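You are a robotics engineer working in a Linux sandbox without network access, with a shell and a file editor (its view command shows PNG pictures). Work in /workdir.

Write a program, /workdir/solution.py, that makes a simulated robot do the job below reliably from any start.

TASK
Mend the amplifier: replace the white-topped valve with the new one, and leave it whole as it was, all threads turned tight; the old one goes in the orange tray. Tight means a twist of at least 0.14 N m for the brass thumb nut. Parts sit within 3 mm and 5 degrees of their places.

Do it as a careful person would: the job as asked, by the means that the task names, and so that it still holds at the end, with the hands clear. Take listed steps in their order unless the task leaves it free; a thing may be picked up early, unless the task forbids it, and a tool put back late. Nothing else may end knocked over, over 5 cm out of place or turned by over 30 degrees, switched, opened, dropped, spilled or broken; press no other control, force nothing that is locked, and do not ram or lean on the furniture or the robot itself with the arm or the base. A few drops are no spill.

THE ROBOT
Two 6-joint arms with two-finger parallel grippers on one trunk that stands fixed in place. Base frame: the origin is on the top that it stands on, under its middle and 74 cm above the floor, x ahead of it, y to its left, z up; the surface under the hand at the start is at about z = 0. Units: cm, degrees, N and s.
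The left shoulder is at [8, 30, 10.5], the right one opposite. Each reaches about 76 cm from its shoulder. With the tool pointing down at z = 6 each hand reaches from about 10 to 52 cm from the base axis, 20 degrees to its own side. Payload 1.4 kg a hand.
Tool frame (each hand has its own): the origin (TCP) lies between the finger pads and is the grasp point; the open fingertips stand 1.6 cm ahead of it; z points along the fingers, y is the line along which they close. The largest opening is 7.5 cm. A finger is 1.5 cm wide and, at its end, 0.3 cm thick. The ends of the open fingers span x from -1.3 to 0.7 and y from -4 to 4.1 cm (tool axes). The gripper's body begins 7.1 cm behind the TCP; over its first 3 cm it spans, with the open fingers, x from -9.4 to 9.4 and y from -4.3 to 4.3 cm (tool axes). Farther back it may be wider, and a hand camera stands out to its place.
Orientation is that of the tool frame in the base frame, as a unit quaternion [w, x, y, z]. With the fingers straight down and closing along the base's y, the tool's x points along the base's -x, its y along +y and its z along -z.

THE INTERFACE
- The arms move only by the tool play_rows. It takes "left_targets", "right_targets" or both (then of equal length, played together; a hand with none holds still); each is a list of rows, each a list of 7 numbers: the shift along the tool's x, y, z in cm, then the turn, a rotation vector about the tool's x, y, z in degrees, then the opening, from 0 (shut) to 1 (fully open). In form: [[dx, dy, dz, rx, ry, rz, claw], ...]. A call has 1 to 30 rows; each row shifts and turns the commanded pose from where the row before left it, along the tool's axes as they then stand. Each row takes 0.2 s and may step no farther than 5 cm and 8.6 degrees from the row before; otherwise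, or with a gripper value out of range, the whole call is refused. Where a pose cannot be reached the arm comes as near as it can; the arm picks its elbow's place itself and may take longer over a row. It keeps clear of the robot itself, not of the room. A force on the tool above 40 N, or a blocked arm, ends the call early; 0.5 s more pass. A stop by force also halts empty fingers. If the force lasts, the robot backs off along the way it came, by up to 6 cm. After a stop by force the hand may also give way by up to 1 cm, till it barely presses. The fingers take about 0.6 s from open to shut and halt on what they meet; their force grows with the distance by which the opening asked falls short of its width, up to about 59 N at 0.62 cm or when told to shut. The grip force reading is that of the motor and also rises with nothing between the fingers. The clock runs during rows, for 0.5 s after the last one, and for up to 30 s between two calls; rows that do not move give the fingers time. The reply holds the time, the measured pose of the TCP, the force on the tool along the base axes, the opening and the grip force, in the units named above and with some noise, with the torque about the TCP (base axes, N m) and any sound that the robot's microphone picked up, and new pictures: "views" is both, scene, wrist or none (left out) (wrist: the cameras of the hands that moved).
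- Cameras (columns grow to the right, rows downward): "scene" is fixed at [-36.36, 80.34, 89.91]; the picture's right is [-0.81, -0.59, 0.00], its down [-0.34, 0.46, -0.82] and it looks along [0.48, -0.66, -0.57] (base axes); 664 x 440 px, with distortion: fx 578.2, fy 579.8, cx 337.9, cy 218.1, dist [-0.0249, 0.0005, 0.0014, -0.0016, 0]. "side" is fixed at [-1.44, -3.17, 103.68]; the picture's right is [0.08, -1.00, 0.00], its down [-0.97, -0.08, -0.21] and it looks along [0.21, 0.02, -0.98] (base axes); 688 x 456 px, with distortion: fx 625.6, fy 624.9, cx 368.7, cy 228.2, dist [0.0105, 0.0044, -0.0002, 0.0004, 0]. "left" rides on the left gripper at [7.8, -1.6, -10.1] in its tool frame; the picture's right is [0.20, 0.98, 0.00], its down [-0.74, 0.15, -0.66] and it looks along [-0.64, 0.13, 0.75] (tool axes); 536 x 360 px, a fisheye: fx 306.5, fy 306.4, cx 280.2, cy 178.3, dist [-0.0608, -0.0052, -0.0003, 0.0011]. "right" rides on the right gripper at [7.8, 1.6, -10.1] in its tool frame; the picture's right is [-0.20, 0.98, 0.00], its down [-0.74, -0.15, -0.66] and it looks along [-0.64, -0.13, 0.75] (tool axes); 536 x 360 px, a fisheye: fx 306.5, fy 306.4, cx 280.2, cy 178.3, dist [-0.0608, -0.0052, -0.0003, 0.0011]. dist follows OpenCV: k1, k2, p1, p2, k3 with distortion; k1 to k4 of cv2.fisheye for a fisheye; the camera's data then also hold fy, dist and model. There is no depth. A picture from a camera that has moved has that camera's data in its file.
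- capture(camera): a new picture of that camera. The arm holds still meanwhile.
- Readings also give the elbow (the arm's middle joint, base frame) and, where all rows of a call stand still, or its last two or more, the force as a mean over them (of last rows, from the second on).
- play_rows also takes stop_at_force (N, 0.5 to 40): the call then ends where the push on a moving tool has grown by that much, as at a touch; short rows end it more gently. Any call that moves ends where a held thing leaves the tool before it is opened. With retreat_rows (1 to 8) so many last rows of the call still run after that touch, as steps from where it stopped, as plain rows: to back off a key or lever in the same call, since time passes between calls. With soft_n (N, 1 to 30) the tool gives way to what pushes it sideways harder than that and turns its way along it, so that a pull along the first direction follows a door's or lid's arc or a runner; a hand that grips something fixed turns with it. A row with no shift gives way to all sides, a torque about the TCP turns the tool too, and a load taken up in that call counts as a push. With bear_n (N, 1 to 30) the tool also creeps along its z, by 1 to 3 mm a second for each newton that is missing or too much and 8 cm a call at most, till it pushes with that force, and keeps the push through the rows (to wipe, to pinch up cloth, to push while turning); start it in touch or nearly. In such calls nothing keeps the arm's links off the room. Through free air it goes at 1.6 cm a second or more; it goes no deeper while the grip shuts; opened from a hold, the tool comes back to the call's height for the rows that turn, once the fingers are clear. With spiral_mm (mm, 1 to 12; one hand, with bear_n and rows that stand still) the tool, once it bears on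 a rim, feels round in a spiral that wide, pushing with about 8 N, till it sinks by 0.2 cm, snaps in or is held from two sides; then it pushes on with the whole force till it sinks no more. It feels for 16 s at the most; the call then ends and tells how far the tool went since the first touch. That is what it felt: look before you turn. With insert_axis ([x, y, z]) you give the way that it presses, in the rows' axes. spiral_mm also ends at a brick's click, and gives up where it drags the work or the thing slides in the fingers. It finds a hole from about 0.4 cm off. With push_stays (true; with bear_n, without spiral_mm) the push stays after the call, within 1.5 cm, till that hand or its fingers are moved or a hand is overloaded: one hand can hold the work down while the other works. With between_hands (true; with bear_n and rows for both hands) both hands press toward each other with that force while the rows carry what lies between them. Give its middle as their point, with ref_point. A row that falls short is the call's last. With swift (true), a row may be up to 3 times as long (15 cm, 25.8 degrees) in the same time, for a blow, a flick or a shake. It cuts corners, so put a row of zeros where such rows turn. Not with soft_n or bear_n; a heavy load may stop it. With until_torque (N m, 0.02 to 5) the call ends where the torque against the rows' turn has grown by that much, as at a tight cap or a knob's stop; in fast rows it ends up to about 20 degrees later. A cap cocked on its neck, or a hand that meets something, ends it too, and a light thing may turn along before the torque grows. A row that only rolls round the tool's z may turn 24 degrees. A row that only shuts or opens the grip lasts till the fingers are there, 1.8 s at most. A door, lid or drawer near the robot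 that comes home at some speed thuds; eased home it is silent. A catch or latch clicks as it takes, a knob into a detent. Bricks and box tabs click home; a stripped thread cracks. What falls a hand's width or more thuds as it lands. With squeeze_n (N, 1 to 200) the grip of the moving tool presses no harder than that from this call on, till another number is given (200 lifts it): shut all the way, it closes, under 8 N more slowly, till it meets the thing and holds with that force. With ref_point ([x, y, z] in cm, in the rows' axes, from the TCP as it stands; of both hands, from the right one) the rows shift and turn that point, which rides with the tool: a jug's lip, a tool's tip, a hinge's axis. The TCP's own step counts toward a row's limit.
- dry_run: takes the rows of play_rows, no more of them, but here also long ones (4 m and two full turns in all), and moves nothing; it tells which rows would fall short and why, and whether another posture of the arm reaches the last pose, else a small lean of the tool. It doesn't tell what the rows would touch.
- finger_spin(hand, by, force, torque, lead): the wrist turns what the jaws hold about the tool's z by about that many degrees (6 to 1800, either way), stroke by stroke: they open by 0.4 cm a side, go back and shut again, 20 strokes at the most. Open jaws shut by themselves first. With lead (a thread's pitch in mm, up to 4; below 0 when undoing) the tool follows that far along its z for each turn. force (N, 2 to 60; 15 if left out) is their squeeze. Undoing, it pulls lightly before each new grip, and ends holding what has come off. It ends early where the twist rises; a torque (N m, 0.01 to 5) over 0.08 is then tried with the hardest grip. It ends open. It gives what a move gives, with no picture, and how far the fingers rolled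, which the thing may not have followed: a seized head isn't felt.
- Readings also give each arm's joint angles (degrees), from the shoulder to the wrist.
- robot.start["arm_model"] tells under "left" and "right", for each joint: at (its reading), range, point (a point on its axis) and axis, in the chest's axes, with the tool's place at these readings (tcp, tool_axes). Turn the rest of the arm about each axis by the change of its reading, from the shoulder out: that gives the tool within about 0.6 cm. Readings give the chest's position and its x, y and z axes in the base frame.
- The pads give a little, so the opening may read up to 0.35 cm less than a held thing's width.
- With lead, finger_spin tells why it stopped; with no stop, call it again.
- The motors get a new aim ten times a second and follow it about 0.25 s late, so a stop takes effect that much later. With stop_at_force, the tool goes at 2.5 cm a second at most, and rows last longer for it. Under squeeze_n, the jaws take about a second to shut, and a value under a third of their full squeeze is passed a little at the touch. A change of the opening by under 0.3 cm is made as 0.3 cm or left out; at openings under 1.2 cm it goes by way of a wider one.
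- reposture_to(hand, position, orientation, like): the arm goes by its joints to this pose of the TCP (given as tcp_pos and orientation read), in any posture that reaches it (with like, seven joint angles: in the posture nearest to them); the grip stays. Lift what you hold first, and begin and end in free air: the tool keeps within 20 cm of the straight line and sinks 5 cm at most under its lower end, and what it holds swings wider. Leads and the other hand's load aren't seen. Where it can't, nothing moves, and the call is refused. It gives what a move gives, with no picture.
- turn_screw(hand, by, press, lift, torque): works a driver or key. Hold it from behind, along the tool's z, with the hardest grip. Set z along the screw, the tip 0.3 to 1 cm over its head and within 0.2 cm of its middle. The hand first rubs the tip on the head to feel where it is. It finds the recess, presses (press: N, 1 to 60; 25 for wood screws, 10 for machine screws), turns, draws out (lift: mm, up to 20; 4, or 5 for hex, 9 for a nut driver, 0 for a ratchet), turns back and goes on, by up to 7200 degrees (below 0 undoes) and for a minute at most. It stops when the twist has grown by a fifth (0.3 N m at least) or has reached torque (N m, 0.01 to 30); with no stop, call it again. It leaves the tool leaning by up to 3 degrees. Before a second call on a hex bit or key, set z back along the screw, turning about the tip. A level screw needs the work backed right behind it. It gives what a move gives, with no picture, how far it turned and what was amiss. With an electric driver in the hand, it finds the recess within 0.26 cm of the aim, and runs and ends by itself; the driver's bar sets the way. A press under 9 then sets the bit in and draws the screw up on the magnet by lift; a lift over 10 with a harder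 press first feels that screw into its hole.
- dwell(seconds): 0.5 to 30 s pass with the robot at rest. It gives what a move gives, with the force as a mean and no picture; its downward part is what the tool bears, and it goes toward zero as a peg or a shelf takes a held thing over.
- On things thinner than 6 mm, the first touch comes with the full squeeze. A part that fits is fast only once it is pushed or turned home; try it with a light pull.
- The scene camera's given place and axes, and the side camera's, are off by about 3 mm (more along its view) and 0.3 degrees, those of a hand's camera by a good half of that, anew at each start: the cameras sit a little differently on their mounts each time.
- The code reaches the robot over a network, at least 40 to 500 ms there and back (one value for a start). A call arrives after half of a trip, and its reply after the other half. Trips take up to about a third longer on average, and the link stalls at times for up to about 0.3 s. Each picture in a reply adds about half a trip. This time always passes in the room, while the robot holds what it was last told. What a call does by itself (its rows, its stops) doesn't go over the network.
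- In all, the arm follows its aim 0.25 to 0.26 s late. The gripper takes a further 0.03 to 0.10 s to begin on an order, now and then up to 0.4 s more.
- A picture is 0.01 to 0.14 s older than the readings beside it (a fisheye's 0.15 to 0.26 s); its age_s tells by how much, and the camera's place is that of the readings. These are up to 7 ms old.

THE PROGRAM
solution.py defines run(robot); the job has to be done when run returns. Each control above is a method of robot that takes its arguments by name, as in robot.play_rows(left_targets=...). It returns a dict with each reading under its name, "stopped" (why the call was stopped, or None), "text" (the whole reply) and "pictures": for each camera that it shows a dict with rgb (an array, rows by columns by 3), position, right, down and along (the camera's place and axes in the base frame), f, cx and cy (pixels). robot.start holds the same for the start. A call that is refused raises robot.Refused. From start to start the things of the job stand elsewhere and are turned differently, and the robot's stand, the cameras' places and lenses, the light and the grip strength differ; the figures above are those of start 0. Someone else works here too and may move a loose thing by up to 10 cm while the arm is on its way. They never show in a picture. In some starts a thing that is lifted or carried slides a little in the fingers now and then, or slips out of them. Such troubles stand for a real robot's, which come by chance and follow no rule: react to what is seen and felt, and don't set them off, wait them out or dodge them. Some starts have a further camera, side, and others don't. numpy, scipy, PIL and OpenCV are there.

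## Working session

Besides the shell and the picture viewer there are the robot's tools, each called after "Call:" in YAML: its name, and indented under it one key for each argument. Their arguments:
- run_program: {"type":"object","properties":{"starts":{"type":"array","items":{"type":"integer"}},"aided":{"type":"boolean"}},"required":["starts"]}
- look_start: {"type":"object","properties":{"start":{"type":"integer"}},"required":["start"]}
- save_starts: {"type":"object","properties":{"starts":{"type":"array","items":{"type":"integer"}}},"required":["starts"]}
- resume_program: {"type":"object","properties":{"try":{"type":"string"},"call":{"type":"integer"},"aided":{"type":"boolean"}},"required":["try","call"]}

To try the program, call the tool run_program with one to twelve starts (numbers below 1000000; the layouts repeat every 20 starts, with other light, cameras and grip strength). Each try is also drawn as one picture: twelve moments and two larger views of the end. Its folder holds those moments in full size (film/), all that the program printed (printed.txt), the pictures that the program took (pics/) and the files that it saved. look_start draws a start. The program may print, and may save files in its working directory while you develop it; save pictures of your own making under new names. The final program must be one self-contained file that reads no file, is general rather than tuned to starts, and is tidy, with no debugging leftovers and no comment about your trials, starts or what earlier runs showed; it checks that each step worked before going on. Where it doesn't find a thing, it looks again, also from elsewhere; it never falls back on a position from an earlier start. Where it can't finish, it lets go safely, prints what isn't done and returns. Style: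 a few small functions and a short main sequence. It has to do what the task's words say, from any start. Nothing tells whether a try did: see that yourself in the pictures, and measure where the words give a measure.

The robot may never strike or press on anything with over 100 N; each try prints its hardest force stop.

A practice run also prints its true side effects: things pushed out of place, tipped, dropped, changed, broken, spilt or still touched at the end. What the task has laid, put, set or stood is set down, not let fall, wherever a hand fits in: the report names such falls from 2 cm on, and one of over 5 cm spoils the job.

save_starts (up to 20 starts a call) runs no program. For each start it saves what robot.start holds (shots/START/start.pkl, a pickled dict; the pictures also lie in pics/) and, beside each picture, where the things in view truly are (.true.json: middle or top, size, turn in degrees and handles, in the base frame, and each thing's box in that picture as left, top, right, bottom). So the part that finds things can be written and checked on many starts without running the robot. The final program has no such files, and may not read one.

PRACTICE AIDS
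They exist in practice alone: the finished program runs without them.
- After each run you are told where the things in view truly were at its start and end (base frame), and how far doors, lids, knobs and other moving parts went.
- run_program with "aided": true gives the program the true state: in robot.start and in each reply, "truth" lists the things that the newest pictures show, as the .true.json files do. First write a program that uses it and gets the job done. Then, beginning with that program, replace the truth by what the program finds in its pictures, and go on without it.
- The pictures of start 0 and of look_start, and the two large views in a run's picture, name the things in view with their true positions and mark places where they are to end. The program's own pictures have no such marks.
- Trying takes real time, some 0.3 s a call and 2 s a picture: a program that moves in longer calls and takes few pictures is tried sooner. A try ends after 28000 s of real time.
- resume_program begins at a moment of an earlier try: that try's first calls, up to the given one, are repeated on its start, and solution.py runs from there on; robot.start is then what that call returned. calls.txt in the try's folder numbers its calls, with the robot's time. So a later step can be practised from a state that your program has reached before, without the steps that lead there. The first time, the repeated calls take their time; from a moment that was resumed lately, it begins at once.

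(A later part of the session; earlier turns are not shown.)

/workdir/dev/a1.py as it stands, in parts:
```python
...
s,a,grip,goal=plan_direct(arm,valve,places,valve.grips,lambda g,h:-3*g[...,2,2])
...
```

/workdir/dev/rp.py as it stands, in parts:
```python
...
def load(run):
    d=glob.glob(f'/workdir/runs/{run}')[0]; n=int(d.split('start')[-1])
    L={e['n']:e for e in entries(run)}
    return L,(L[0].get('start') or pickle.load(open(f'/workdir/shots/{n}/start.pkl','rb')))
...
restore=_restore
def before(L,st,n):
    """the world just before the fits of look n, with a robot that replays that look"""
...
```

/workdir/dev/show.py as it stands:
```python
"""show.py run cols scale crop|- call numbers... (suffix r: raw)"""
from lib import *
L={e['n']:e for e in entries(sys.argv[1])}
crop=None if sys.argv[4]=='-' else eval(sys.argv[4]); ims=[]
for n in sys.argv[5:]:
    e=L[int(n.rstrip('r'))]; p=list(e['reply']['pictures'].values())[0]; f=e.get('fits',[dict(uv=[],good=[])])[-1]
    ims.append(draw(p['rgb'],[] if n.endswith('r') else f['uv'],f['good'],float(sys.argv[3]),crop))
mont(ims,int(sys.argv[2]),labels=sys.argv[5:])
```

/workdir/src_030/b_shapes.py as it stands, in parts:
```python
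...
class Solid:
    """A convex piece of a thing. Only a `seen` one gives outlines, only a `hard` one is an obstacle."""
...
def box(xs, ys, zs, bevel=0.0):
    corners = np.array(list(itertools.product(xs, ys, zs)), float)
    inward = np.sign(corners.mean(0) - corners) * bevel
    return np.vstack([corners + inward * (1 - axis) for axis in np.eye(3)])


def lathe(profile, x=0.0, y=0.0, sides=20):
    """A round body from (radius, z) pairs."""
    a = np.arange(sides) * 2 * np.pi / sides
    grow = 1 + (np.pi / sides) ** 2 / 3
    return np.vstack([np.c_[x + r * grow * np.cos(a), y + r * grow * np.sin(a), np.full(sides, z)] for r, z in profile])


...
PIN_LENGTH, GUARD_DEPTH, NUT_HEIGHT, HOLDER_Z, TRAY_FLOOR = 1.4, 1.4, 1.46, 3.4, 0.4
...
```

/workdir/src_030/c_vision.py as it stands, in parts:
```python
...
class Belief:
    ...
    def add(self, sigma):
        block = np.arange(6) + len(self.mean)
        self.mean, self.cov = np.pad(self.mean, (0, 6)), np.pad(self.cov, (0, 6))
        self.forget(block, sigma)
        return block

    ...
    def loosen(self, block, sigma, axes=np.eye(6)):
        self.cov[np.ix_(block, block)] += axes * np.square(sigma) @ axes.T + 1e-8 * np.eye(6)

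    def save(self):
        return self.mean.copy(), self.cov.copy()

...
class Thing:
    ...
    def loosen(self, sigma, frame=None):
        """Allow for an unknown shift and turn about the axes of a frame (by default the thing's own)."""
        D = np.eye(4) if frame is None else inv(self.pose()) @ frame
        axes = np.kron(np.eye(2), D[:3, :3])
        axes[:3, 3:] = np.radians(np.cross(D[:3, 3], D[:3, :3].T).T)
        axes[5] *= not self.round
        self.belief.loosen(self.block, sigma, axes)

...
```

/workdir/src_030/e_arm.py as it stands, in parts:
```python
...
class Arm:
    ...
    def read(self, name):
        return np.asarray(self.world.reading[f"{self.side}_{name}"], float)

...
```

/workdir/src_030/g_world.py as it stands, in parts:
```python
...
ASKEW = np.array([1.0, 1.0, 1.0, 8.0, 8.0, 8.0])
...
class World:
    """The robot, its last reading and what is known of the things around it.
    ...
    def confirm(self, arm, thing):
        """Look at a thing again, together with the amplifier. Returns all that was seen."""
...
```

View /workdir/v/z.png

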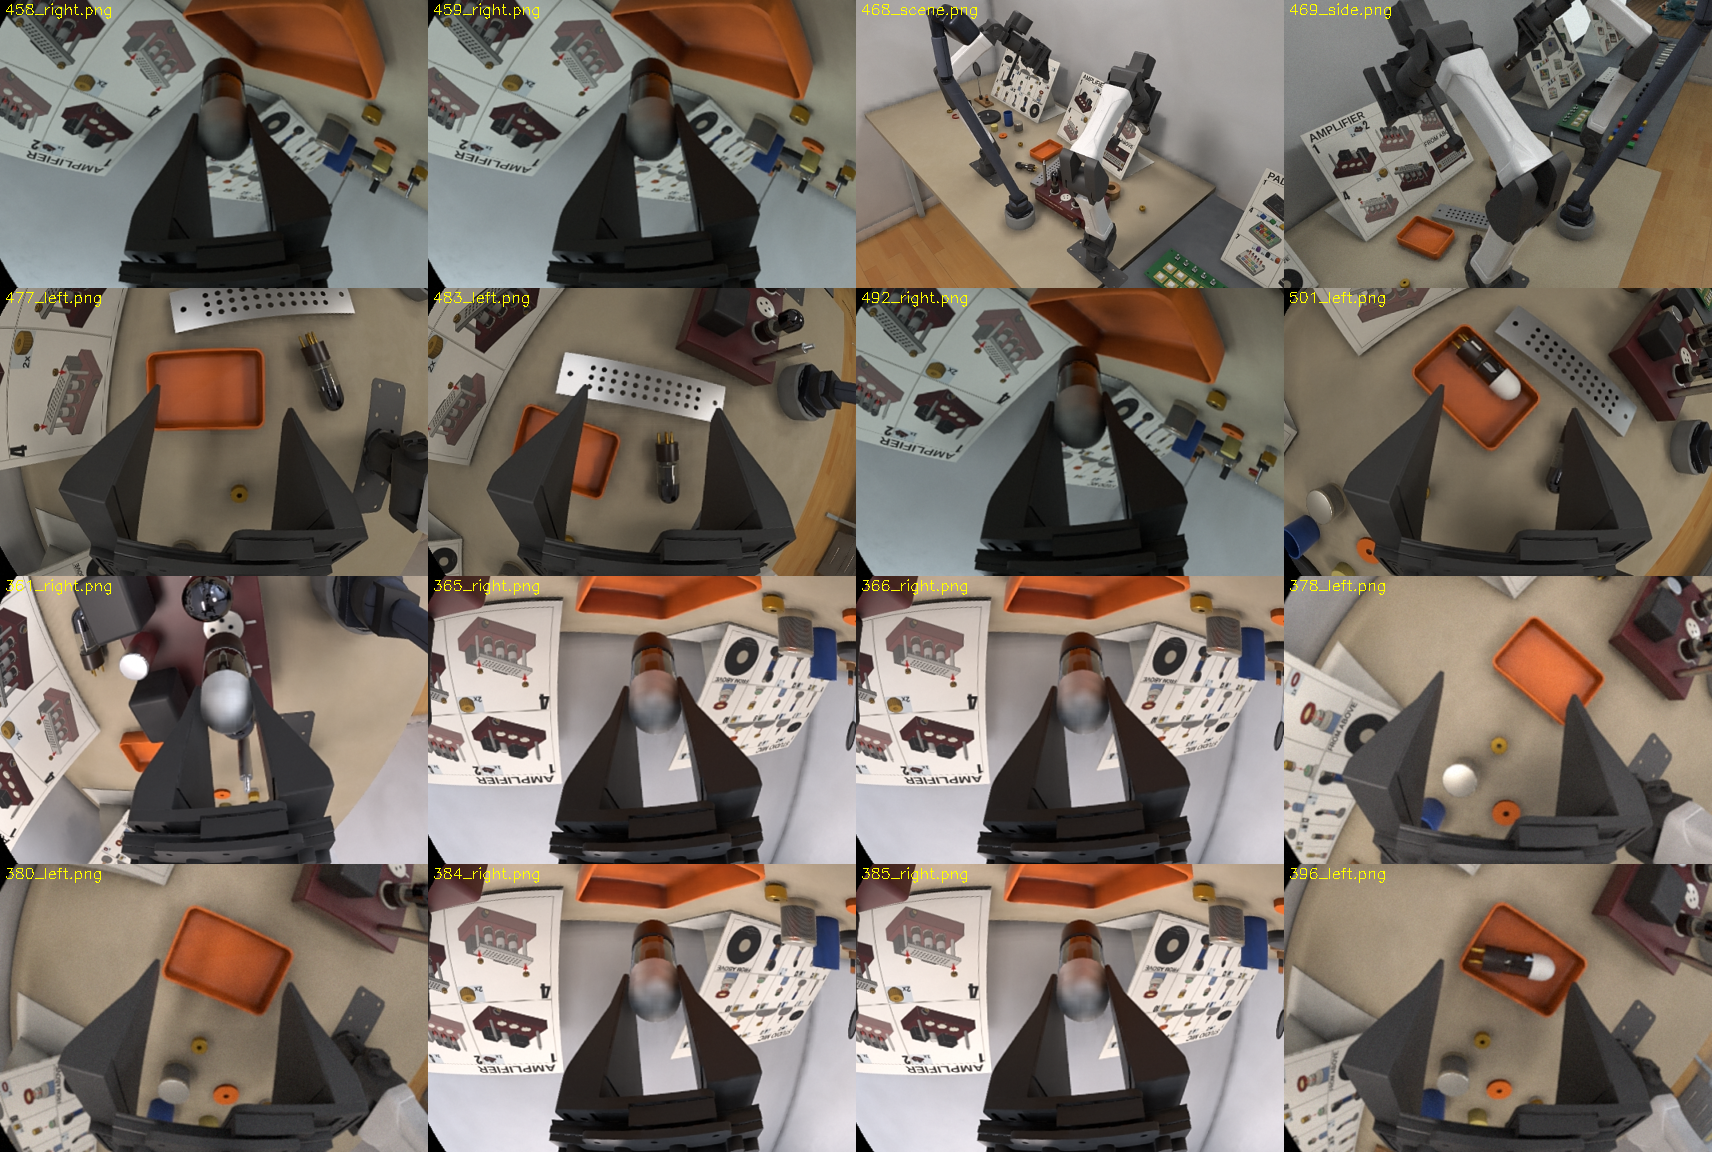

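```bash
cd /workdir; awk '/===== put_in_tray/,/===== plug_in/' runs/031_start124/log.txt | cut -c1-210 | tail -28; for f in runs/02[68]_*/log.txt runs/031*/log.txt; do awk '/===== put_in_tray/,/===== plug_in/' $f | grep -oE "tray [0-9.]+/[0-9]+" | tr '\n' ' ' | sed 's/tray //g'; echo -n "| "; done
```

```text
  viewpoint right [24.5  12.5   1.28] 4.2
recognise guard [0.86 0.4  0.8  0.8  0.8  0.8  0.8  0.8  0.74 0.74 0.74 0.74 0.74 0.74] [24.27 13.02  1.4 ] lean 0
  viewpoint right [24.5  12.5   1.28] 3.4
recognise guard [0.9  0.52 0.84 0.84 0.84 0.84 0.84 0.84 0.74 0.74 0.74 0.74 0.74 0.74] [24.19 13.07  1.4 ] lean 0
  viewpoint left [24.5  12.5   1.28] 4.2
recognise guard [0.9  0.57 0.84 0.84 0.84 0.84 0.84 0.84 0.74 0.74 0.74 0.74 0.74 0.74] [24.22 13.07  1.4 ] lean 0
  #384 look le guard 0.93/319
  carve left 2
direct valve -3.06 right [-0.    0.27  8.28] tilt 4 [35.06 26.69  0.9 ] lean 56
  #387 look ri ampli 0.77/291 valve 0.79/56 valve 0.90/61 valve 0.77/65
  #390 look ri ampli 0.76/282 valve 0.83/59 valve 0.81/68 valve 0.83/105
  #390 look ri ampli 0.76/282 valve 0.92/59 valve 0.81/72 valve 0.83/105
pull 0.8 [ 0.01 -0.05  0.05] [-0.19  0.47 -0.05] [ -3.3  -4.2 -10.5]
pull 1.2 [ 0.01 -0.03  0.07] [-0.29  0.87 -0.04] [ -3.1  -6.8 -13.6]
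pull 1.6 [0.05 0.03 0.81] [-0.38  0.78 -0.03] [-1.8 -2.5 -8.1]
  #396 play_rows 867.8 ['heard: pop']
pull 2.0 [0.05 0.1  1.73] [-0.19  0.29  0.13] [ 0.1  1.1 -3.8]
  #398 look ri ampli 0.79/303 valve 1.00/24 valve 0.90/62 valve 0.59/100
  #398 look ri ampli 0.80/303 valve 0.96/24 valve 0.89/62 valve 0.58/99
direct valve -2.35 right [0.01 0.19 8.2 ] tilt 4 [35.06 26.69  0.94] lean 56
  #401 look ri ampli 0.00/0 valve 0.00/0 valve 0.00/0 valve 0.53/110
  #401 look ri ampli 0.00/0 valve 0.00/0 valve 0.00/0 valve 0.51/103
  #402 look ri ampli 0.00/0 valve 0.00/0 valve 0.00/0 tray 0.78/131
  #402 look ri ampli 0.00/0 valve 0.00/0 valve 0.00/0 tray 0.57/133
  viewpoint left [30.5  24.49  1.4 ] 3.8
  #413 look le tray 0.97/111
white area 8.75
===== plug_in 0 t 904.7 call 413
0.97/88 0.98/104 | 0.49/134 0.88/133 0.96/105 | 0.67/138 0.67/138 0.94/108 | 0.66/131 0.82/133 0.99/102 | 0.72/132 0.52/131 0.92/117 | 0.61/127 0.41/123 0.69/127 0.41/123 0.75/100 0.56/127 0.53/128 0.64/128 0.53/129 0.58/113 | 0.53/104 0.73/105 0.54/123 | 0.79/97 0.81/96 0.93/99 | 0.39/137 0.56/138 0.97/110 | 0.75/114 0.69/113 0.77/114 0.71/114 0.97/110 | 0.38/104 0.59/103 0.89/118 | 0.82/119 0.63/119 0.96/109 | 0.85/117 0.89/116 0.54/115 | 0.27/139 0.77/135 0.98/105 | 0.65/124 0.57/128 0.99/109 | 0.74/148 0.62/147 0.59/148 0.61/147 0.83/126 | 0.89/89 0.96/97 | 0.85/86 0.87/87 0.65/126 | 0.91/130 1.00/104 | 0.82/125 0.74/125 0.97/113 | 0.91/89 0.98/99 | 0.72/122 0.78/121 0.74/122 0.97/101 | 0.71/128 0.71/127 0.75/104 | 0.80/144 0.78/144 0.59/129 | 0.78/131 0.57/133 0.97/111 | 0.52/103 0.60/104 0.91/120 | 0.75/100 0.87/99 0.93/120 | 
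```

```bash
cd /workdir; grep -n -A12 "def tray_solids" src/b_shapes.py; for r in 026_start105 026_start106 028_start112 028_start113; do echo $r; awk '/===== put_in_tray/,/===== plug_in/' runs/$r/log.txt | grep -E "tray [0-9]|MISHAP" | cut -c1-150; done; cat src/c_vision.py
```

```text
120:def tray_solids():
121-    rim = np.vstack([lathe([(0.9, 0), (1.05, 2.8)], x, y, 16) for x in (-3.2, 3.2) for y in (-5.2, 5.2)])
122-    rim = np.vstack([rim, box((-3.8, 3.8), (-5.8, 5.8), (0, 2.8))])
123-    walls = [rim[rim @ outward > 0.99] for s in (-1, 1) for outward in ((s / 3.8, 0, 0), (0, s / 5.8, 0))]
124-    return [Solid(points, "orange") for points in walls + [box((-3.8, 3.8), (-5.8, 5.8), (0, TRAY_FLOOR))]]
125-
126-
127-@functools.cache
128-def hand_solids(width):
129-    tip = [(0.55, 0, 1.57), (0.55, 0.31, 1.57), (-0.7, 0, 1.55), (-0.7, 0.25, 1.55)]
130-    waist = [(0.555, 0.1, -1.08), (0.555, 0.76, -1.08), (-2.93, 0.065, -1.08), (-2.93, 0.5, -1.08)]
131-    root = [(0.555, 0.3, -5), (0.555, 2.38, -5), (-5.35, 0.275, -3.6), (-5.35, 1, -3.6)]
132-    heel = [(1, 0.3, -7), (1, 2.7, -7), (1, 2.7, -5.2), (-7, 0.3, -7), (-7, 0.3, -4.8), (-7, 2.5, -7)]
026_start105
===== put_in_tray 0 t 535.9 call 292
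  #311 look ri ampli 0.35/140 valve 0.00/0 valve 0.60/5 tray 0.61/127
  #311 look ri valve 0.00/0 valve 0.67/6 tray 0.41/123
  #311 look ri ampli 0.35/140 valve 0.00/0 valve 0.60/5 tray 0.69/127
  #311 look ri valve 0.00/0 valve 0.67/6 tray 0.41/123
MISHAP the tray is not where it was [('put_in_tray', 1759), ('confirm', 1049)]
===== put_in_tray 1 t 562.2 call 311
  #325 look le tray 0.75/100
  #329 look ri ampli 0.15/131 valve 0.00/0 valve 0.00/2 tray 0.56/127
  #329 look ri valve 0.00/0 valve 0.25/4 tray 0.53/128
  #329 look ri ampli 0.15/132 valve 0.00/0 valve 0.00/2 tray 0.64/128
  #329 look ri valve 0.00/0 valve 0.67/3 tray 0.53/129
  #337 look ri tray 0.58/113
026_start106
===== put_in_tray 0 t 612.6 call 287
  #323 look ri ampli 0.62/13 valve 0.00/0 valve 0.00/0 tray 0.53/104
  #323 look ri ampli 1.00/13 valve 0.00/0 valve 0.00/0 tray 0.73/105
  #332 look le tray 0.54/123
028_start112
===== put_in_tray 0 t 629.9 call 360
  #383 look le ampli 0.60/90 valve 0.00/0 valve 0.00/0 tray 0.85/117
  #383 look le ampli 0.60/92 valve 0.00/0 valve 0.00/0 tray 0.89/116
  #391 look le tray 0.54/115
028_start113
===== put_in_tray 0 t 642.6 call 330
  #350 look ri ampli 0.56/81 valve 1.00/7 valve 0.91/11 tray 0.27/139
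  #350 look ri ampli 0.54/81 valve 1.00/7 valve 0.91/11 tray 0.77/135
  #360 look le tray 0.98/105
# ---------------------------------------------------------------- seeing

GAMMA = 2.0


class Belief:
    """The joint Gaussian estimate of all errors, in blocks of six numbers."""

    def __init__(self):
        self.mean, self.cov = np.zeros(0), np.zeros((0, 0))

    def add(self, sigma):
        block = np.arange(6) + len(self.mean)
        self.mean, self.cov = np.pad(self.mean, (0, 6)), np.pad(self.cov, (0, 6))
        self.forget(block, sigma)
        return block

    def forget(self, block, sigma, keep=0.0):
        """Keep only a share of what is known of a block; the rest is drawn anew with this spread."""
        keep = np.broadcast_to(keep, 6)
        self.mean[block] *= keep
        self.cov[block] *= keep[:, None]
        self.cov[:, block] *= keep
        self.loosen(block, sigma * np.sqrt(1 - keep ** 2))

    def loosen(self, block, sigma, axes=np.eye(6)):
        self.cov[np.ix_(block, block)] += axes * np.square(sigma) @ axes.T + 1e-8 * np.eye(6)

    def save(self):
        return self.mean.copy(), self.cov.copy()

    def restore(self, saved):
        self.mean, self.cov = saved[0].copy(), saved[1].copy()


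class Thing:
    """A rigid thing, placed in the base frame or on a parent (another thing or a hand)."""

    def __init__(self, name, solids, belief, **traits):
        self.name, self.solids, self.belief = name, solids, belief
        self.block, self.local, self.parent = belief.add(np.zeros(6)), None, None
        self.round, self.keyed, self.cast, self.seat, self.last = False, False, 0, None, pose((10, 0, 0))
        self.__dict__.update(traits)

    def put(self, local, sigma=np.zeros(6), parent=None):
        self.local, self.parent = local, parent
        self.belief.forget(self.block, np.zeros(6))
        self.loosen(sigma)

    def twin(self, belief):
        """A copy in another belief, which stays where this thing now is."""
        return Thing(self.name, self.solids, belief, round=self.round, local=self.pose())

    def move_to(self, parent, sigma):
        """From now on the thing rides on this parent."""
        self.put(inv(parent.pose()) @ self.pose() if parent else self.pose(), sigma, parent)

    def loosen(self, sigma, frame=None):
        """Allow for an unknown shift and turn about the axes of a frame (by default the thing's own)."""
        D = np.eye(4) if frame is None else inv(self.pose()) @ frame
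        axes = np.kron(np.eye(2), D[:3, :3])
        axes[:3, 3:] = np.radians(np.cross(D[:3, 3], D[:3, :3].T).T)
        axes[5] *= not self.round
        self.belief.loosen(self.block, sigma, axes)

    def relative(self, x=None):
        error = (self.belief.mean if x is None else x)[self.block]
        return self.local @ pose(error[:3], error[3:])

    def pose(self, x=None):
        return self.parent.pose(x) @ self.relative(x) if self.parent else self.relative(x)

    def corners(self):
        return np.vstack([solid.points for solid in self.solids])

    def middle(self):
        return apply(self.pose(), (self.corners().min(0) + self.corners().max(0)) / 2)

    def waver(self):
        """By how many degrees the turn of the thing is in doubt."""
        draws = np.random.default_rng(0).multivariate_normal(self.belief.mean, self.belief.cov, 30, check_valid="ignore")
        return np.std([rotvec(inv(self.pose()) @ self.pose(x)) for x in draws])

    def blocks(self):
        return [*self.block, *(self.parent.blocks() if self.parent else [])]


def tones(rgb):
    """Brightness, redness and yellowness on a log scale, where differences do not depend on light and cast."""
    r, g, b = np.moveaxis(np.log(np.asarray(rgb, np.float32) + 14), -1, 0)
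    return np.stack([(r + g + b) * 0.1, r - g, g - b], -1)


def sample(image, uv):
    flat = uv.reshape(len(uv), -1, 2).astype(np.float32)
    values = cv2.remap(image, flat, None, cv2.INTER_LINEAR, borderMode=cv2.BORDER_REPLICATE)
    return values.reshape(uv.shape[:-1] + image.shape[2:])


class View:
    """A picture, its lens, the camera (a Thing) that took it and the balls (x, y, z, radius) that stand in its way."""

    def __init__(self, picture, camera, balls):
        rgb = np.asarray(picture["rgb"], np.float32)
        self.tones = tones(cv2.GaussianBlur(rgb, (0, 0), 0.6)) - camera.cast
        self.light = cv2.GaussianBlur((rgb / 255) ** GAMMA, (0, 0), 0.6)
        self.size = np.array(rgb.shape[1::-1])
        self.focal = np.array([picture["f"], picture.get("fy", picture["f"])])
        self.middle = np.array([picture["cx"], picture["cy"]])
        self.dist = np.asarray(picture.get("dist", np.zeros(5)), float)
        self.fisheye = picture.get("model") == "fisheye"
        self.camera, self.eye = camera, camera.pose()
        self.centres, self.radii = apply(inv(self.eye), balls[:, :3]), balls[:, 3]

    def pixels(self, points):
        """Pixels of points given in the camera's frame."""
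        k, flat = self.dist, points[..., :2]
        if self.fisheye:
            t = np.arctan2(norm(flat), points[..., 2])[..., None]
            xy = unit(flat) * t * np.polyval([*k[3::-1], 1], np.minimum(t * t, 3))
        else:
            xy = flat / np.maximum(points[..., 2:], 1e-3)
            r = np.minimum(np.sum(xy * xy, -1, keepdims=True), 2)
            xy = xy * (np.polyval([k[4], k[1], k[0], 1], r) + 2 * (xy @ k[[3, 2]])[..., None]) + r * k[[3, 2]]
        return xy * self.focal + self.middle

    def rays(self, uv):
        K = np.array([[self.focal[0], 0, self.middle[0]], [0, self.focal[1], self.middle[1]], [0, 0, 1]])
        undistort = cv2.fisheye.undistortPoints if self.fisheye else cv2.undistortPoints
        xy = undistort(np.asarray(uv, float).reshape(-1, 1, 2), K, self.dist)[:, 0]
        return unit(np.c_[xy, np.ones(len(xy))])

    def shows(self, uv, border=4):
        inside = ((uv > border) & (uv < self.size - 1 - border)).all(-1)
        return inside & (norm((uv - self.middle) / self.focal) < 0.93)

    def probe(self, image, points):
        """What an image of this view holds at points of the room, and whether they lie in it."""
        uv = self.pixels(apply(inv(self.eye), points))
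        return sample(image, uv), self.shows(uv)


def first_hits(view, things, uv):
    """For each pixel the nearest solid (None for the table or an arm) and its distance."""
    rays, eye = view.rays(uv), view.camera.pose()
    along = rays @ view.centres.T
    blocked = (along > 0) & (norm(view.centres) ** 2 - along ** 2 < view.radii ** 2)
    solids, depths = [None], [np.where(blocked, along, 1e4).min(1)]
    for thing in things:
        C = inv(thing.pose()) @ eye
        local = rays @ C[:3, :3].T
        for solid in thing.solids:
            solids.append(solid)
            depths.append(solid.depth(C[:3, 3], local))
    return np.array(solids, object)[np.argmin(depths, 0)], np.min(depths, 0)


class Outline:
    """The visible outline of some things in a view, with the change of colour expected across it."""

    def __init__(self, view, things, scene):
        self.view, self.things = view, list(things)
        rows = []
        for k, thing in enumerate(things):
            C = inv(view.camera.pose()) @ thing.pose()
            eye = inv(C)[:3, 3]
            for solid in (s for s in thing.solids if s.seen):
                points, along = solid.outline(eye, 4 * norm(solid.centre - eye) / view.focal[0])
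                uv = view.pixels(apply(C, np.stack([points, points + along * 0.01, points * 0.99 + solid.centre * 0.01])))
                out = unit(uv[1] - uv[0])[:, ::-1] * [1, -1]
                out *= np.sign(np.sum(out * (uv[0] - uv[2]), 1))[:, None]
                rows.append((points, uv[0], out, np.full(len(out), k), np.full(len(out), solid), norm(points - eye)))
        points, uv, out, owner, solid, depth = map(np.concatenate, zip(*rows))
        keep = view.shows(uv) & (view.focal[0] * np.array([s.radius for s in solid]) > 2 * depth)
        hit, far = first_hits(view, scene, np.clip(np.vstack([uv - out * 0.7, uv + out * 2]), 0, view.size))
        (inner, outer), far = hit.reshape(2, -1), far[len(uv):]
        inside = np.array([s.colour for s in solid])
        outside = np.array([s.colour if s else "table" for s in outer])
        jump = tones([COLOURS[c] for c in inside]) - tones([COLOURS[c] for c in outside])
        keep &= (inner == solid) & (norm(jump) > 0.1) & (outside != "glass") & (far > depth - 1)
        self.points, self.out, self.owner, self.solid = points[keep], out[keep], owner[keep], solid[keep]
        self.jump, self.shiny = jump[keep], (np.isin(inside, SHINY) | np.isin(outside, SHINY))[keep]

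    def pixels(self, x=None):
        to_camera = inv(self.view.camera.pose(x))
        T = np.array([to_camera @ thing.pose(x) for thing in self.things])[self.owner]
        return self.view.pixels(np.einsum("nij,nj->ni", T[:, :3, :3], self.points) + T[:, :3, 3])

    def jacobian(self, x, free):
        uv = self.pixels(x)
        return uv, np.stack([self.pixels(x + 1e-3 * step) - uv for step in np.eye(len(x))[free]], -1) * 1e3

    def agreement(self, image, uv, gap):
        """How well (0 to 1) the colours to both sides of the pixels uv[..., point, :] fit the outline."""
        seen = sample(image, uv - self.out * gap) - sample(image, uv + self.out * gap)
        size = np.maximum(norm(self.jump), 0.1)
        along = np.sum(seen * self.jump, -1) / size
        fit = along * np.abs(along) / (norm(seen) + 1e-6) / size
        return np.clip(np.where(self.shiny, np.maximum(fit, np.minimum(norm(seen) * 3, 0.5)), fit) * 1.4, 0, 1)

    def edges(self, uv, reach):
        """The offset in pixels from each point to the fitting edge nearby, and the trust in it."""
        offsets = np.arange(-reach - 0.5, reach + 0.6, 0.5)
        line = uv + offsets[:, None, None] * self.out
        slope = norm(sample(self.view.light, line + self.out * 0.7) - sample(self.view.light, line - self.out * 0.7))
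        before, here, after = slope[:-2], slope[1:-1], slope[2:]
        trust = self.agreement(self.view.tones, line[1:-1], 1.6) * here / (here + 0.012) * (here >= before) * (here > after)
        best = (trust * here ** 0.3 * np.exp(-(offsets[1:-1, None] / reach) ** 2)).argmax(0), np.arange(len(uv))
        peak = 0.25 * (after - before)[best] / np.maximum((2 * here - before - after)[best], 1e-3)
        return offsets[1:-1][best[0]] + np.clip(peak, -0.25, 0.25), trust[best]


def search(outline, belief, free, rounds=7, tries=500):
    """Move the estimate to where the outline fits best, by ever narrower random draws from the prior."""
    uv, J = outline.jacobian(belief.mean, free)
    root = np.linalg.cholesky(belief.cov[np.ix_(free, free)] + 1e-9 * np.eye(len(free)))
    _, gain, modes = np.linalg.svd(J.reshape(-1, len(free)) @ root / np.sqrt(len(uv)), full_matrices=False)
    basis = root @ modes[gain > 1].T
    if gain[0] < 1.5:
        return
    moves, gain = (J @ basis).reshape(-1, basis.shape[1]).T, gain[gain > 1]
    rng, elite = np.random.default_rng(0), np.zeros((1, len(gain)))
    for spread in np.geomspace(1.3 * gain[0], 0.8, rounds):
        blur = np.clip(spread / 3, 1, 4)
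        draws = elite[rng.integers(len(elite), size=tries)] + rng.normal(size=(tries, len(gain))) * np.minimum(spread / gain, 1.3)
        draws = np.vstack([elite, draws])
        image = cv2.GaussianBlur(outline.view.tones, (0, 0), blur * 0.7)
        score = outline.agreement(image, uv + (draws @ moves).reshape(len(draws), -1, 2), 1.5 * blur).mean(1)
        elite = draws[np.argsort(0.002 * np.sum(draws ** 2, 1) - score)[:12]]
    belief.mean[free] += basis @ elite[0]


def fit(view, things, scene, belief):
    """Update the belief from one view. Returns for each thing the share of its outline found, and its length.

    Blur makes a thing look a little larger or smaller all round, so that part of the misses is not used.
    """
    outline = Outline(view, things, scene)
    free = np.unique(view.camera.blocks() + [i for thing in things for i in thing.blocks()])
    prior, P = belief.mean.copy(), belief.cov[:, free]
    if len(outline.owner) >= 8:
        search(outline, belief, free)
    for reach, tolerance, renew in ((4, 2.0, True), (2.5, 1.0, False), (2, 0.6, True)):
        outline = Outline(view, things, scene) if renew else outline
        if len(outline.owner) < 8:
            belief.mean = prior
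            return [(0.0, 0)] * len(things)
        uv, J = outline.jacobian(belief.mean, free)
        H = np.einsum("ni,nik->nk", outline.out, J)
        miss, trust = outline.edges(uv, reach)
        wanted = miss + H @ (belief.mean - prior)[free]
        for _ in range(5):
            weights = (outline.owner == np.arange(len(things))[:, None]) * trust / (1 + (miss / tolerance) ** 2) ** 2
            weighted = H.T * weights.sum(0) - (weights @ H).T / (weights.sum(1) + 1) @ weights
            gain = P @ inv(np.eye(len(free)) + weighted @ H @ P[free])
            belief.mean = prior + gain @ weighted @ wanted
            miss = wanted - H @ (belief.mean - prior)[free]
    shrink = gain @ weighted @ H @ P.T
    belief.cov = belief.cov - (shrink + shrink.T) / 2
    found = (np.abs(miss) < 1) & (trust > 0.2)
    view.dots = outline.pixels().astype(np.float32), found  # DEV
    lengths = np.bincount(outline.owner, minlength=len(things))
    return [(found[outline.owner == k].sum() / max(1, n), n) for k, n in enumerate(lengths)]
```

```bash
cd /workdir/dev; python3 show.py 026_start105 3 1.1 - 311 325 337; cp ../v/z.png ../v/a.png; python3 show.py 026_start106 3 1.1 - 323 332 332r; cp ../v/z.png ../v/b.png; python3 show.py 028_start112 3 1.1 - 383 391 391r; python3 -c "
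import cv2,numpy as np
cv2.imwrite('../v/z.png',np.vstack([cv2.imread('../v/%s.png'%k) for k in 'abz']))"
```

```text
(no output)
```

View /workdir/v/z.png

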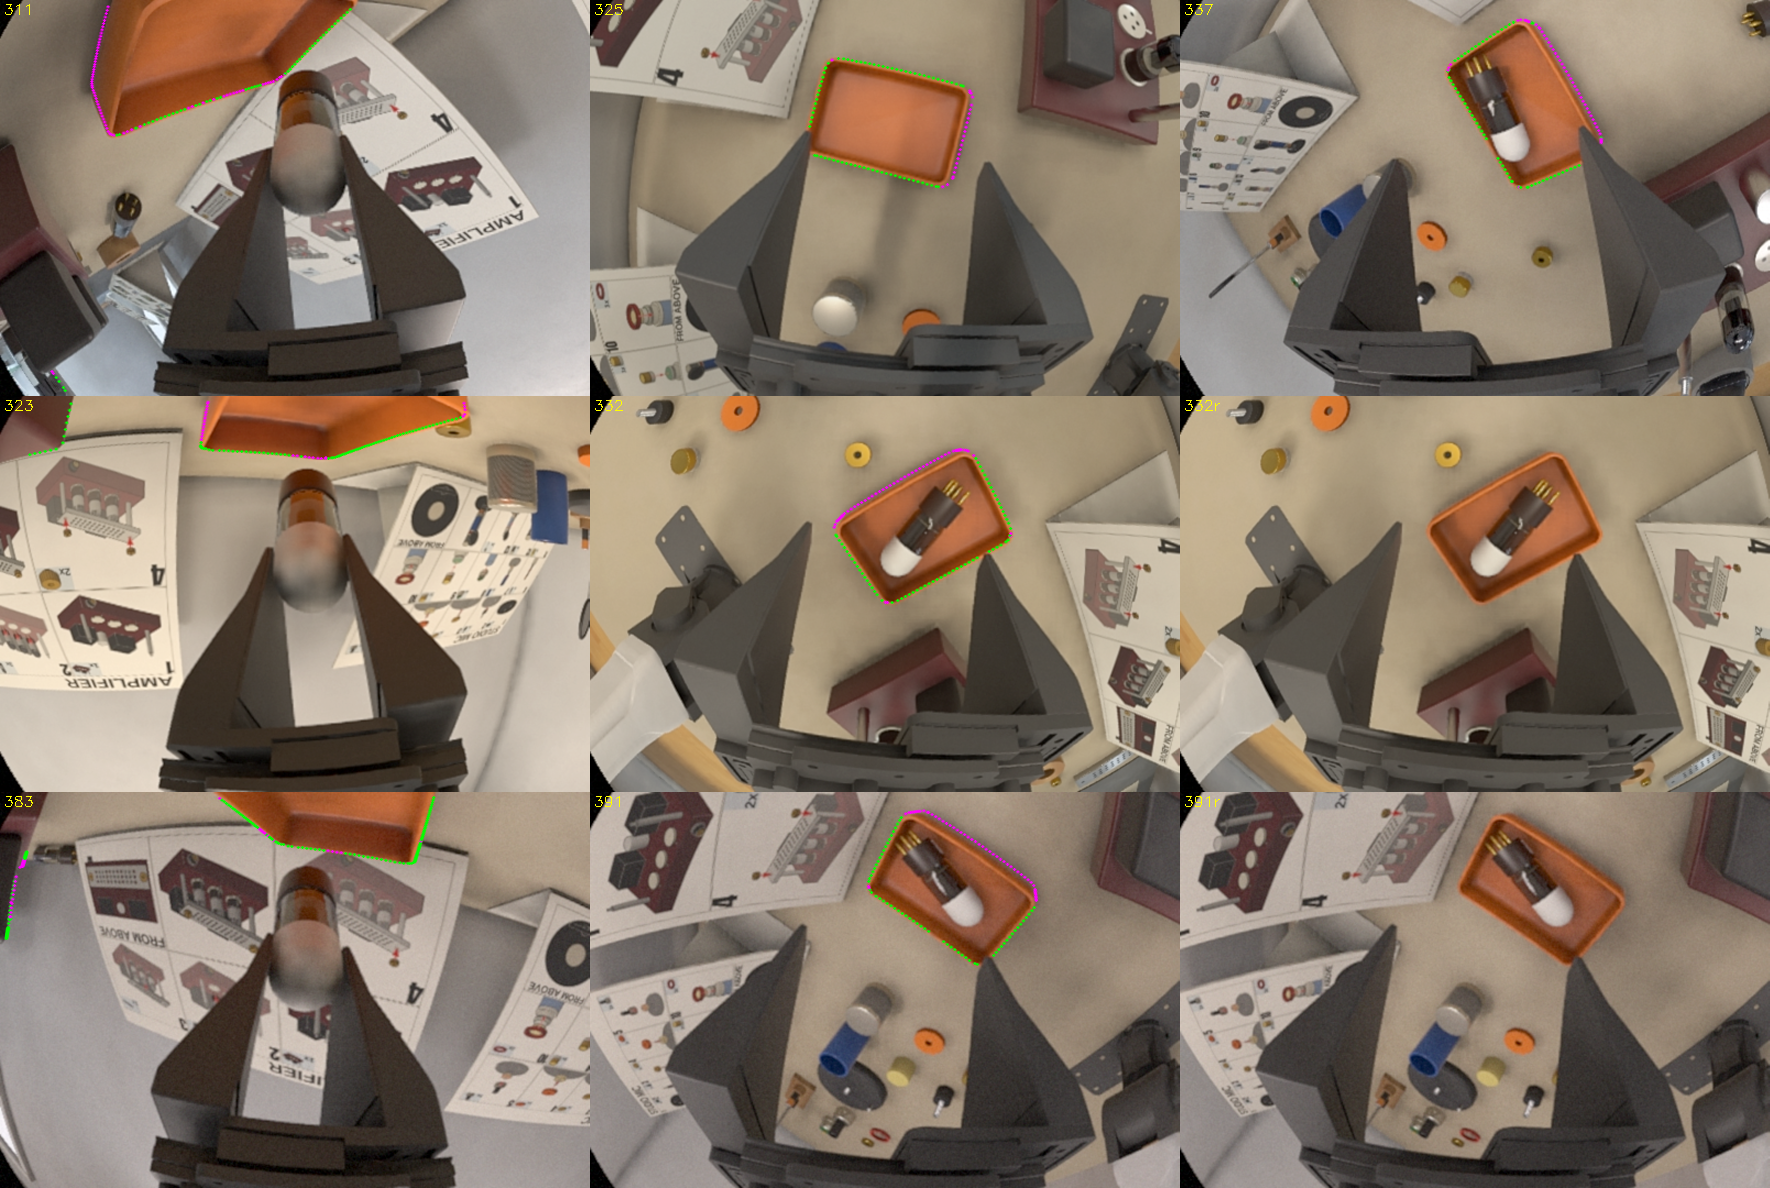

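```bash
cd /workdir/dev; python3 - <<'E'
import json,glob
S=set()
for f in glob.glob('/workdir/shots/*/pics/*scene*.true.json'):
    d=json.load(open(f)); d=d if isinstance(d,list) else d.get('things',d)
    for t in d:
        if t['name']=='orange tray': S.add(tuple(t.get('size',())))
print(S)
E
cat > ty1.py <<'E'
from rp import *
import re,io,contextlib
def solids(a,b,r0,r1,h):
    rim = np.vstack([lathe([(r0, 0), (r1, h)], x, y, 16) for x in (-a, a) for y in (-b, b)])
    rim = np.vstack([rim, box((-3.8, 3.8), (-5.8, 5.8), (0, h))])
    walls = [rim[rim @ outward > 0.99] for s in (-1, 1) for outward in ((s / 3.8, 0, 0), (0, s / 5.8, 0))]
    return [Solid(points, "orange") for points in walls + [box((-3.8, 3.8), (-5.8, 5.8), (0, TRAY_FLOOR))]]
VAR=eval(sys.argv[2]); R1=[];R2=[]
for d in sorted(glob.glob('/workdir/runs/02[68]_*')+glob.glob('/workdir/runs/031*'))[int(sys.argv[1])::2]:
    run=d.split('/')[-1]; txt=open(d+'/log.txt').read(); txt=txt[txt.index('===== put_in_tray'):txt.index('===== plug_in')]
    n1=int(re.findall(r'#(\d+) look \w+ ampli.*tray',txt)[-1]); n2=int(re.findall(r'#(\d+) look \w+ tray',txt)[-1]); L,st=load(run)
    for n,R in ((n1,R1),(n2,R2)):
        w,arm=before(L,st,n); World.note=lambda *a:None; sv=w.belief.save(); row=[]
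        for dims,loose in VAR:
            w.belief.restore(sv); w.tray.solids=solids(*dims); w.tray.loosen(ASKEW*loose)
            try: row.append(w.confirm(arm,w.tray)[w.tray])
            except Failed: row.append(0)
        R.append(row)
for R in (R1,R2): print(np.mean(R,0),np.min(R,0))
E
V='[((3.2,5.2,.9,1.05,2.8),0),((3.2,5.2,.9,1.05,2.8),.2),((3.15,5.15,.9,1.05,2.8),0),((3.15,5.15,.9,1.05,2.8),.2),((3.1,5.1,.9,1.05,2.8),.2),((3.1,5.1,1.05,1.05,2.8),.2),((3.15,5.15,1.05,1.05,2.8),.2),((3.15,5.15,.7,1.05,2.8),.2),((3.15,5.15,.9,1.05,2.6),.2),((3.4,5.4,.65,.8,2.8),.2)]'
(OMP_NUM_THREADS=1 timeout 570 python3 ty1.py 0 "$V" > /tmp/m0 2>&1 & OMP_NUM_THREADS=1 timeout 570 python3 ty1.py 1 "$V" > /tmp/m1 2>&1; wait); cat /tmp/m0 /tmp/m1
```

```text
{(7.6, 11.6), (8.5, 12.5, 2.8)}
[0.73 0.79 0.71 0.73 0.74 0.76 0.73 0.7  0.76 0.7 ] [0.   0.54 0.42 0.49 0.53 0.   0.   0.46 0.53 0.  ]
[0.9  0.88 0.86 0.82 0.72 0.72 0.81 0.89 0.75 0.82] [0.49 0.54 0.52 0.51 0.58 0.59 0.5  0.65 0.63 0.64]
[0.73 0.83 0.68 0.75 0.77 0.81 0.77 0.75 0.73 0.76] [0.47 0.58 0.   0.55 0.51 0.55 0.5  0.43 0.48 0.58]
[0.93 0.92 0.87 0.85 0.83 0.74 0.83 0.88 0.78 0.87] [0.85 0.7  0.62 0.64 0.64 0.59 0.56 0.68 0.58 0.58]
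```

```bash
cd /workdir/dev; sed -i 's/box((-3.8, 3.8), (-5.8, 5.8), (0, h))\])/box((-3.8, 3.8), (-5.8, 5.8), (h-.5, h))])/; s/walls = \[rim\[rim @ outward > 0.99\] for s in (-1, 1) for outward in ((s \/ 3.8, 0, 0), (0, s \/ 5.8, 0))\]/walls = [rim[rim @ outward > 0.99 - 0.03*(h-rim[:,2])] for s in (-1, 1) for outward in ((s \/ 3.8, 0, 0), (0, s \/ 5.8, 0))]/; s/\[box((-3.8, 3.8), (-5.8, 5.8), (0, TRAY_FLOOR))\]/[box((-3.3, 3.3), (-5.3, 5.3), (0, TRAY_FLOOR))]/' ty1.py
V='[((3.2,5.2,r,1.05,2.8),l) for l in (0,.2) for r in (.3,.5,.7)]+[((3.25,5.25,.45,1.05,2.8),.2),((3.4,5.4,.3,.85,2.8),.2),((3.,5.,.7,1.25,2.8),.2),((3.2,5.2,.5,1.05,2.8),.4)]'
(OMP_NUM_THREADS=1 timeout 570 python3 ty1.py 0 "$V" > /tmp/m0 2>&1 & OMP_NUM_THREADS=1 timeout 570 python3 ty1.py 1 "$V" > /tmp/m1 2>&1; wait); cat /tmp/m0 /tmp/m1; python3 - <<'E'
import cv2,numpy as np
a=cv2.imread('/workdir/runs/030_start132/pics/947_side.png')[310:440,150:300]
b=cv2.imread('/workdir/runs/030_start130/pics/440_right.png')[190:290,240:355]
c=cv2.imread('/workdir/runs/030_start130/pics/382_right.png')[170:280,210:337]
cv2.imwrite('/workdir/v/z.png',np.hstack([cv2.resize(x,(600,520),interpolation=cv2.INTER_CUBIC) for x in (a,b,c)]))
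E
```

```text
[0.59 0.59 0.65 0.64 0.62 0.77 0.64 0.65 0.6  0.66] [0.   0.   0.   0.   0.   0.63 0.   0.   0.   0.  ]
[0.85 0.72 0.86 0.85 0.73 0.84 0.68 0.79 0.87 0.68] [0.47 0.46 0.64 0.47 0.49 0.58 0.48 0.48 0.66 0.  ]
[0.67 0.6  0.67 0.73 0.67 0.77 0.62 0.69 0.69 0.7 ] [0.46 0.   0.   0.48 0.48 0.55 0.   0.49 0.42 0.51]
[0.91 0.71 0.9  0.9  0.7  0.89 0.7  0.81 0.8  0.73] [0.71 0.54 0.79 0.69 0.56 0.73 0.54 0.51 0.59 0.57]
```

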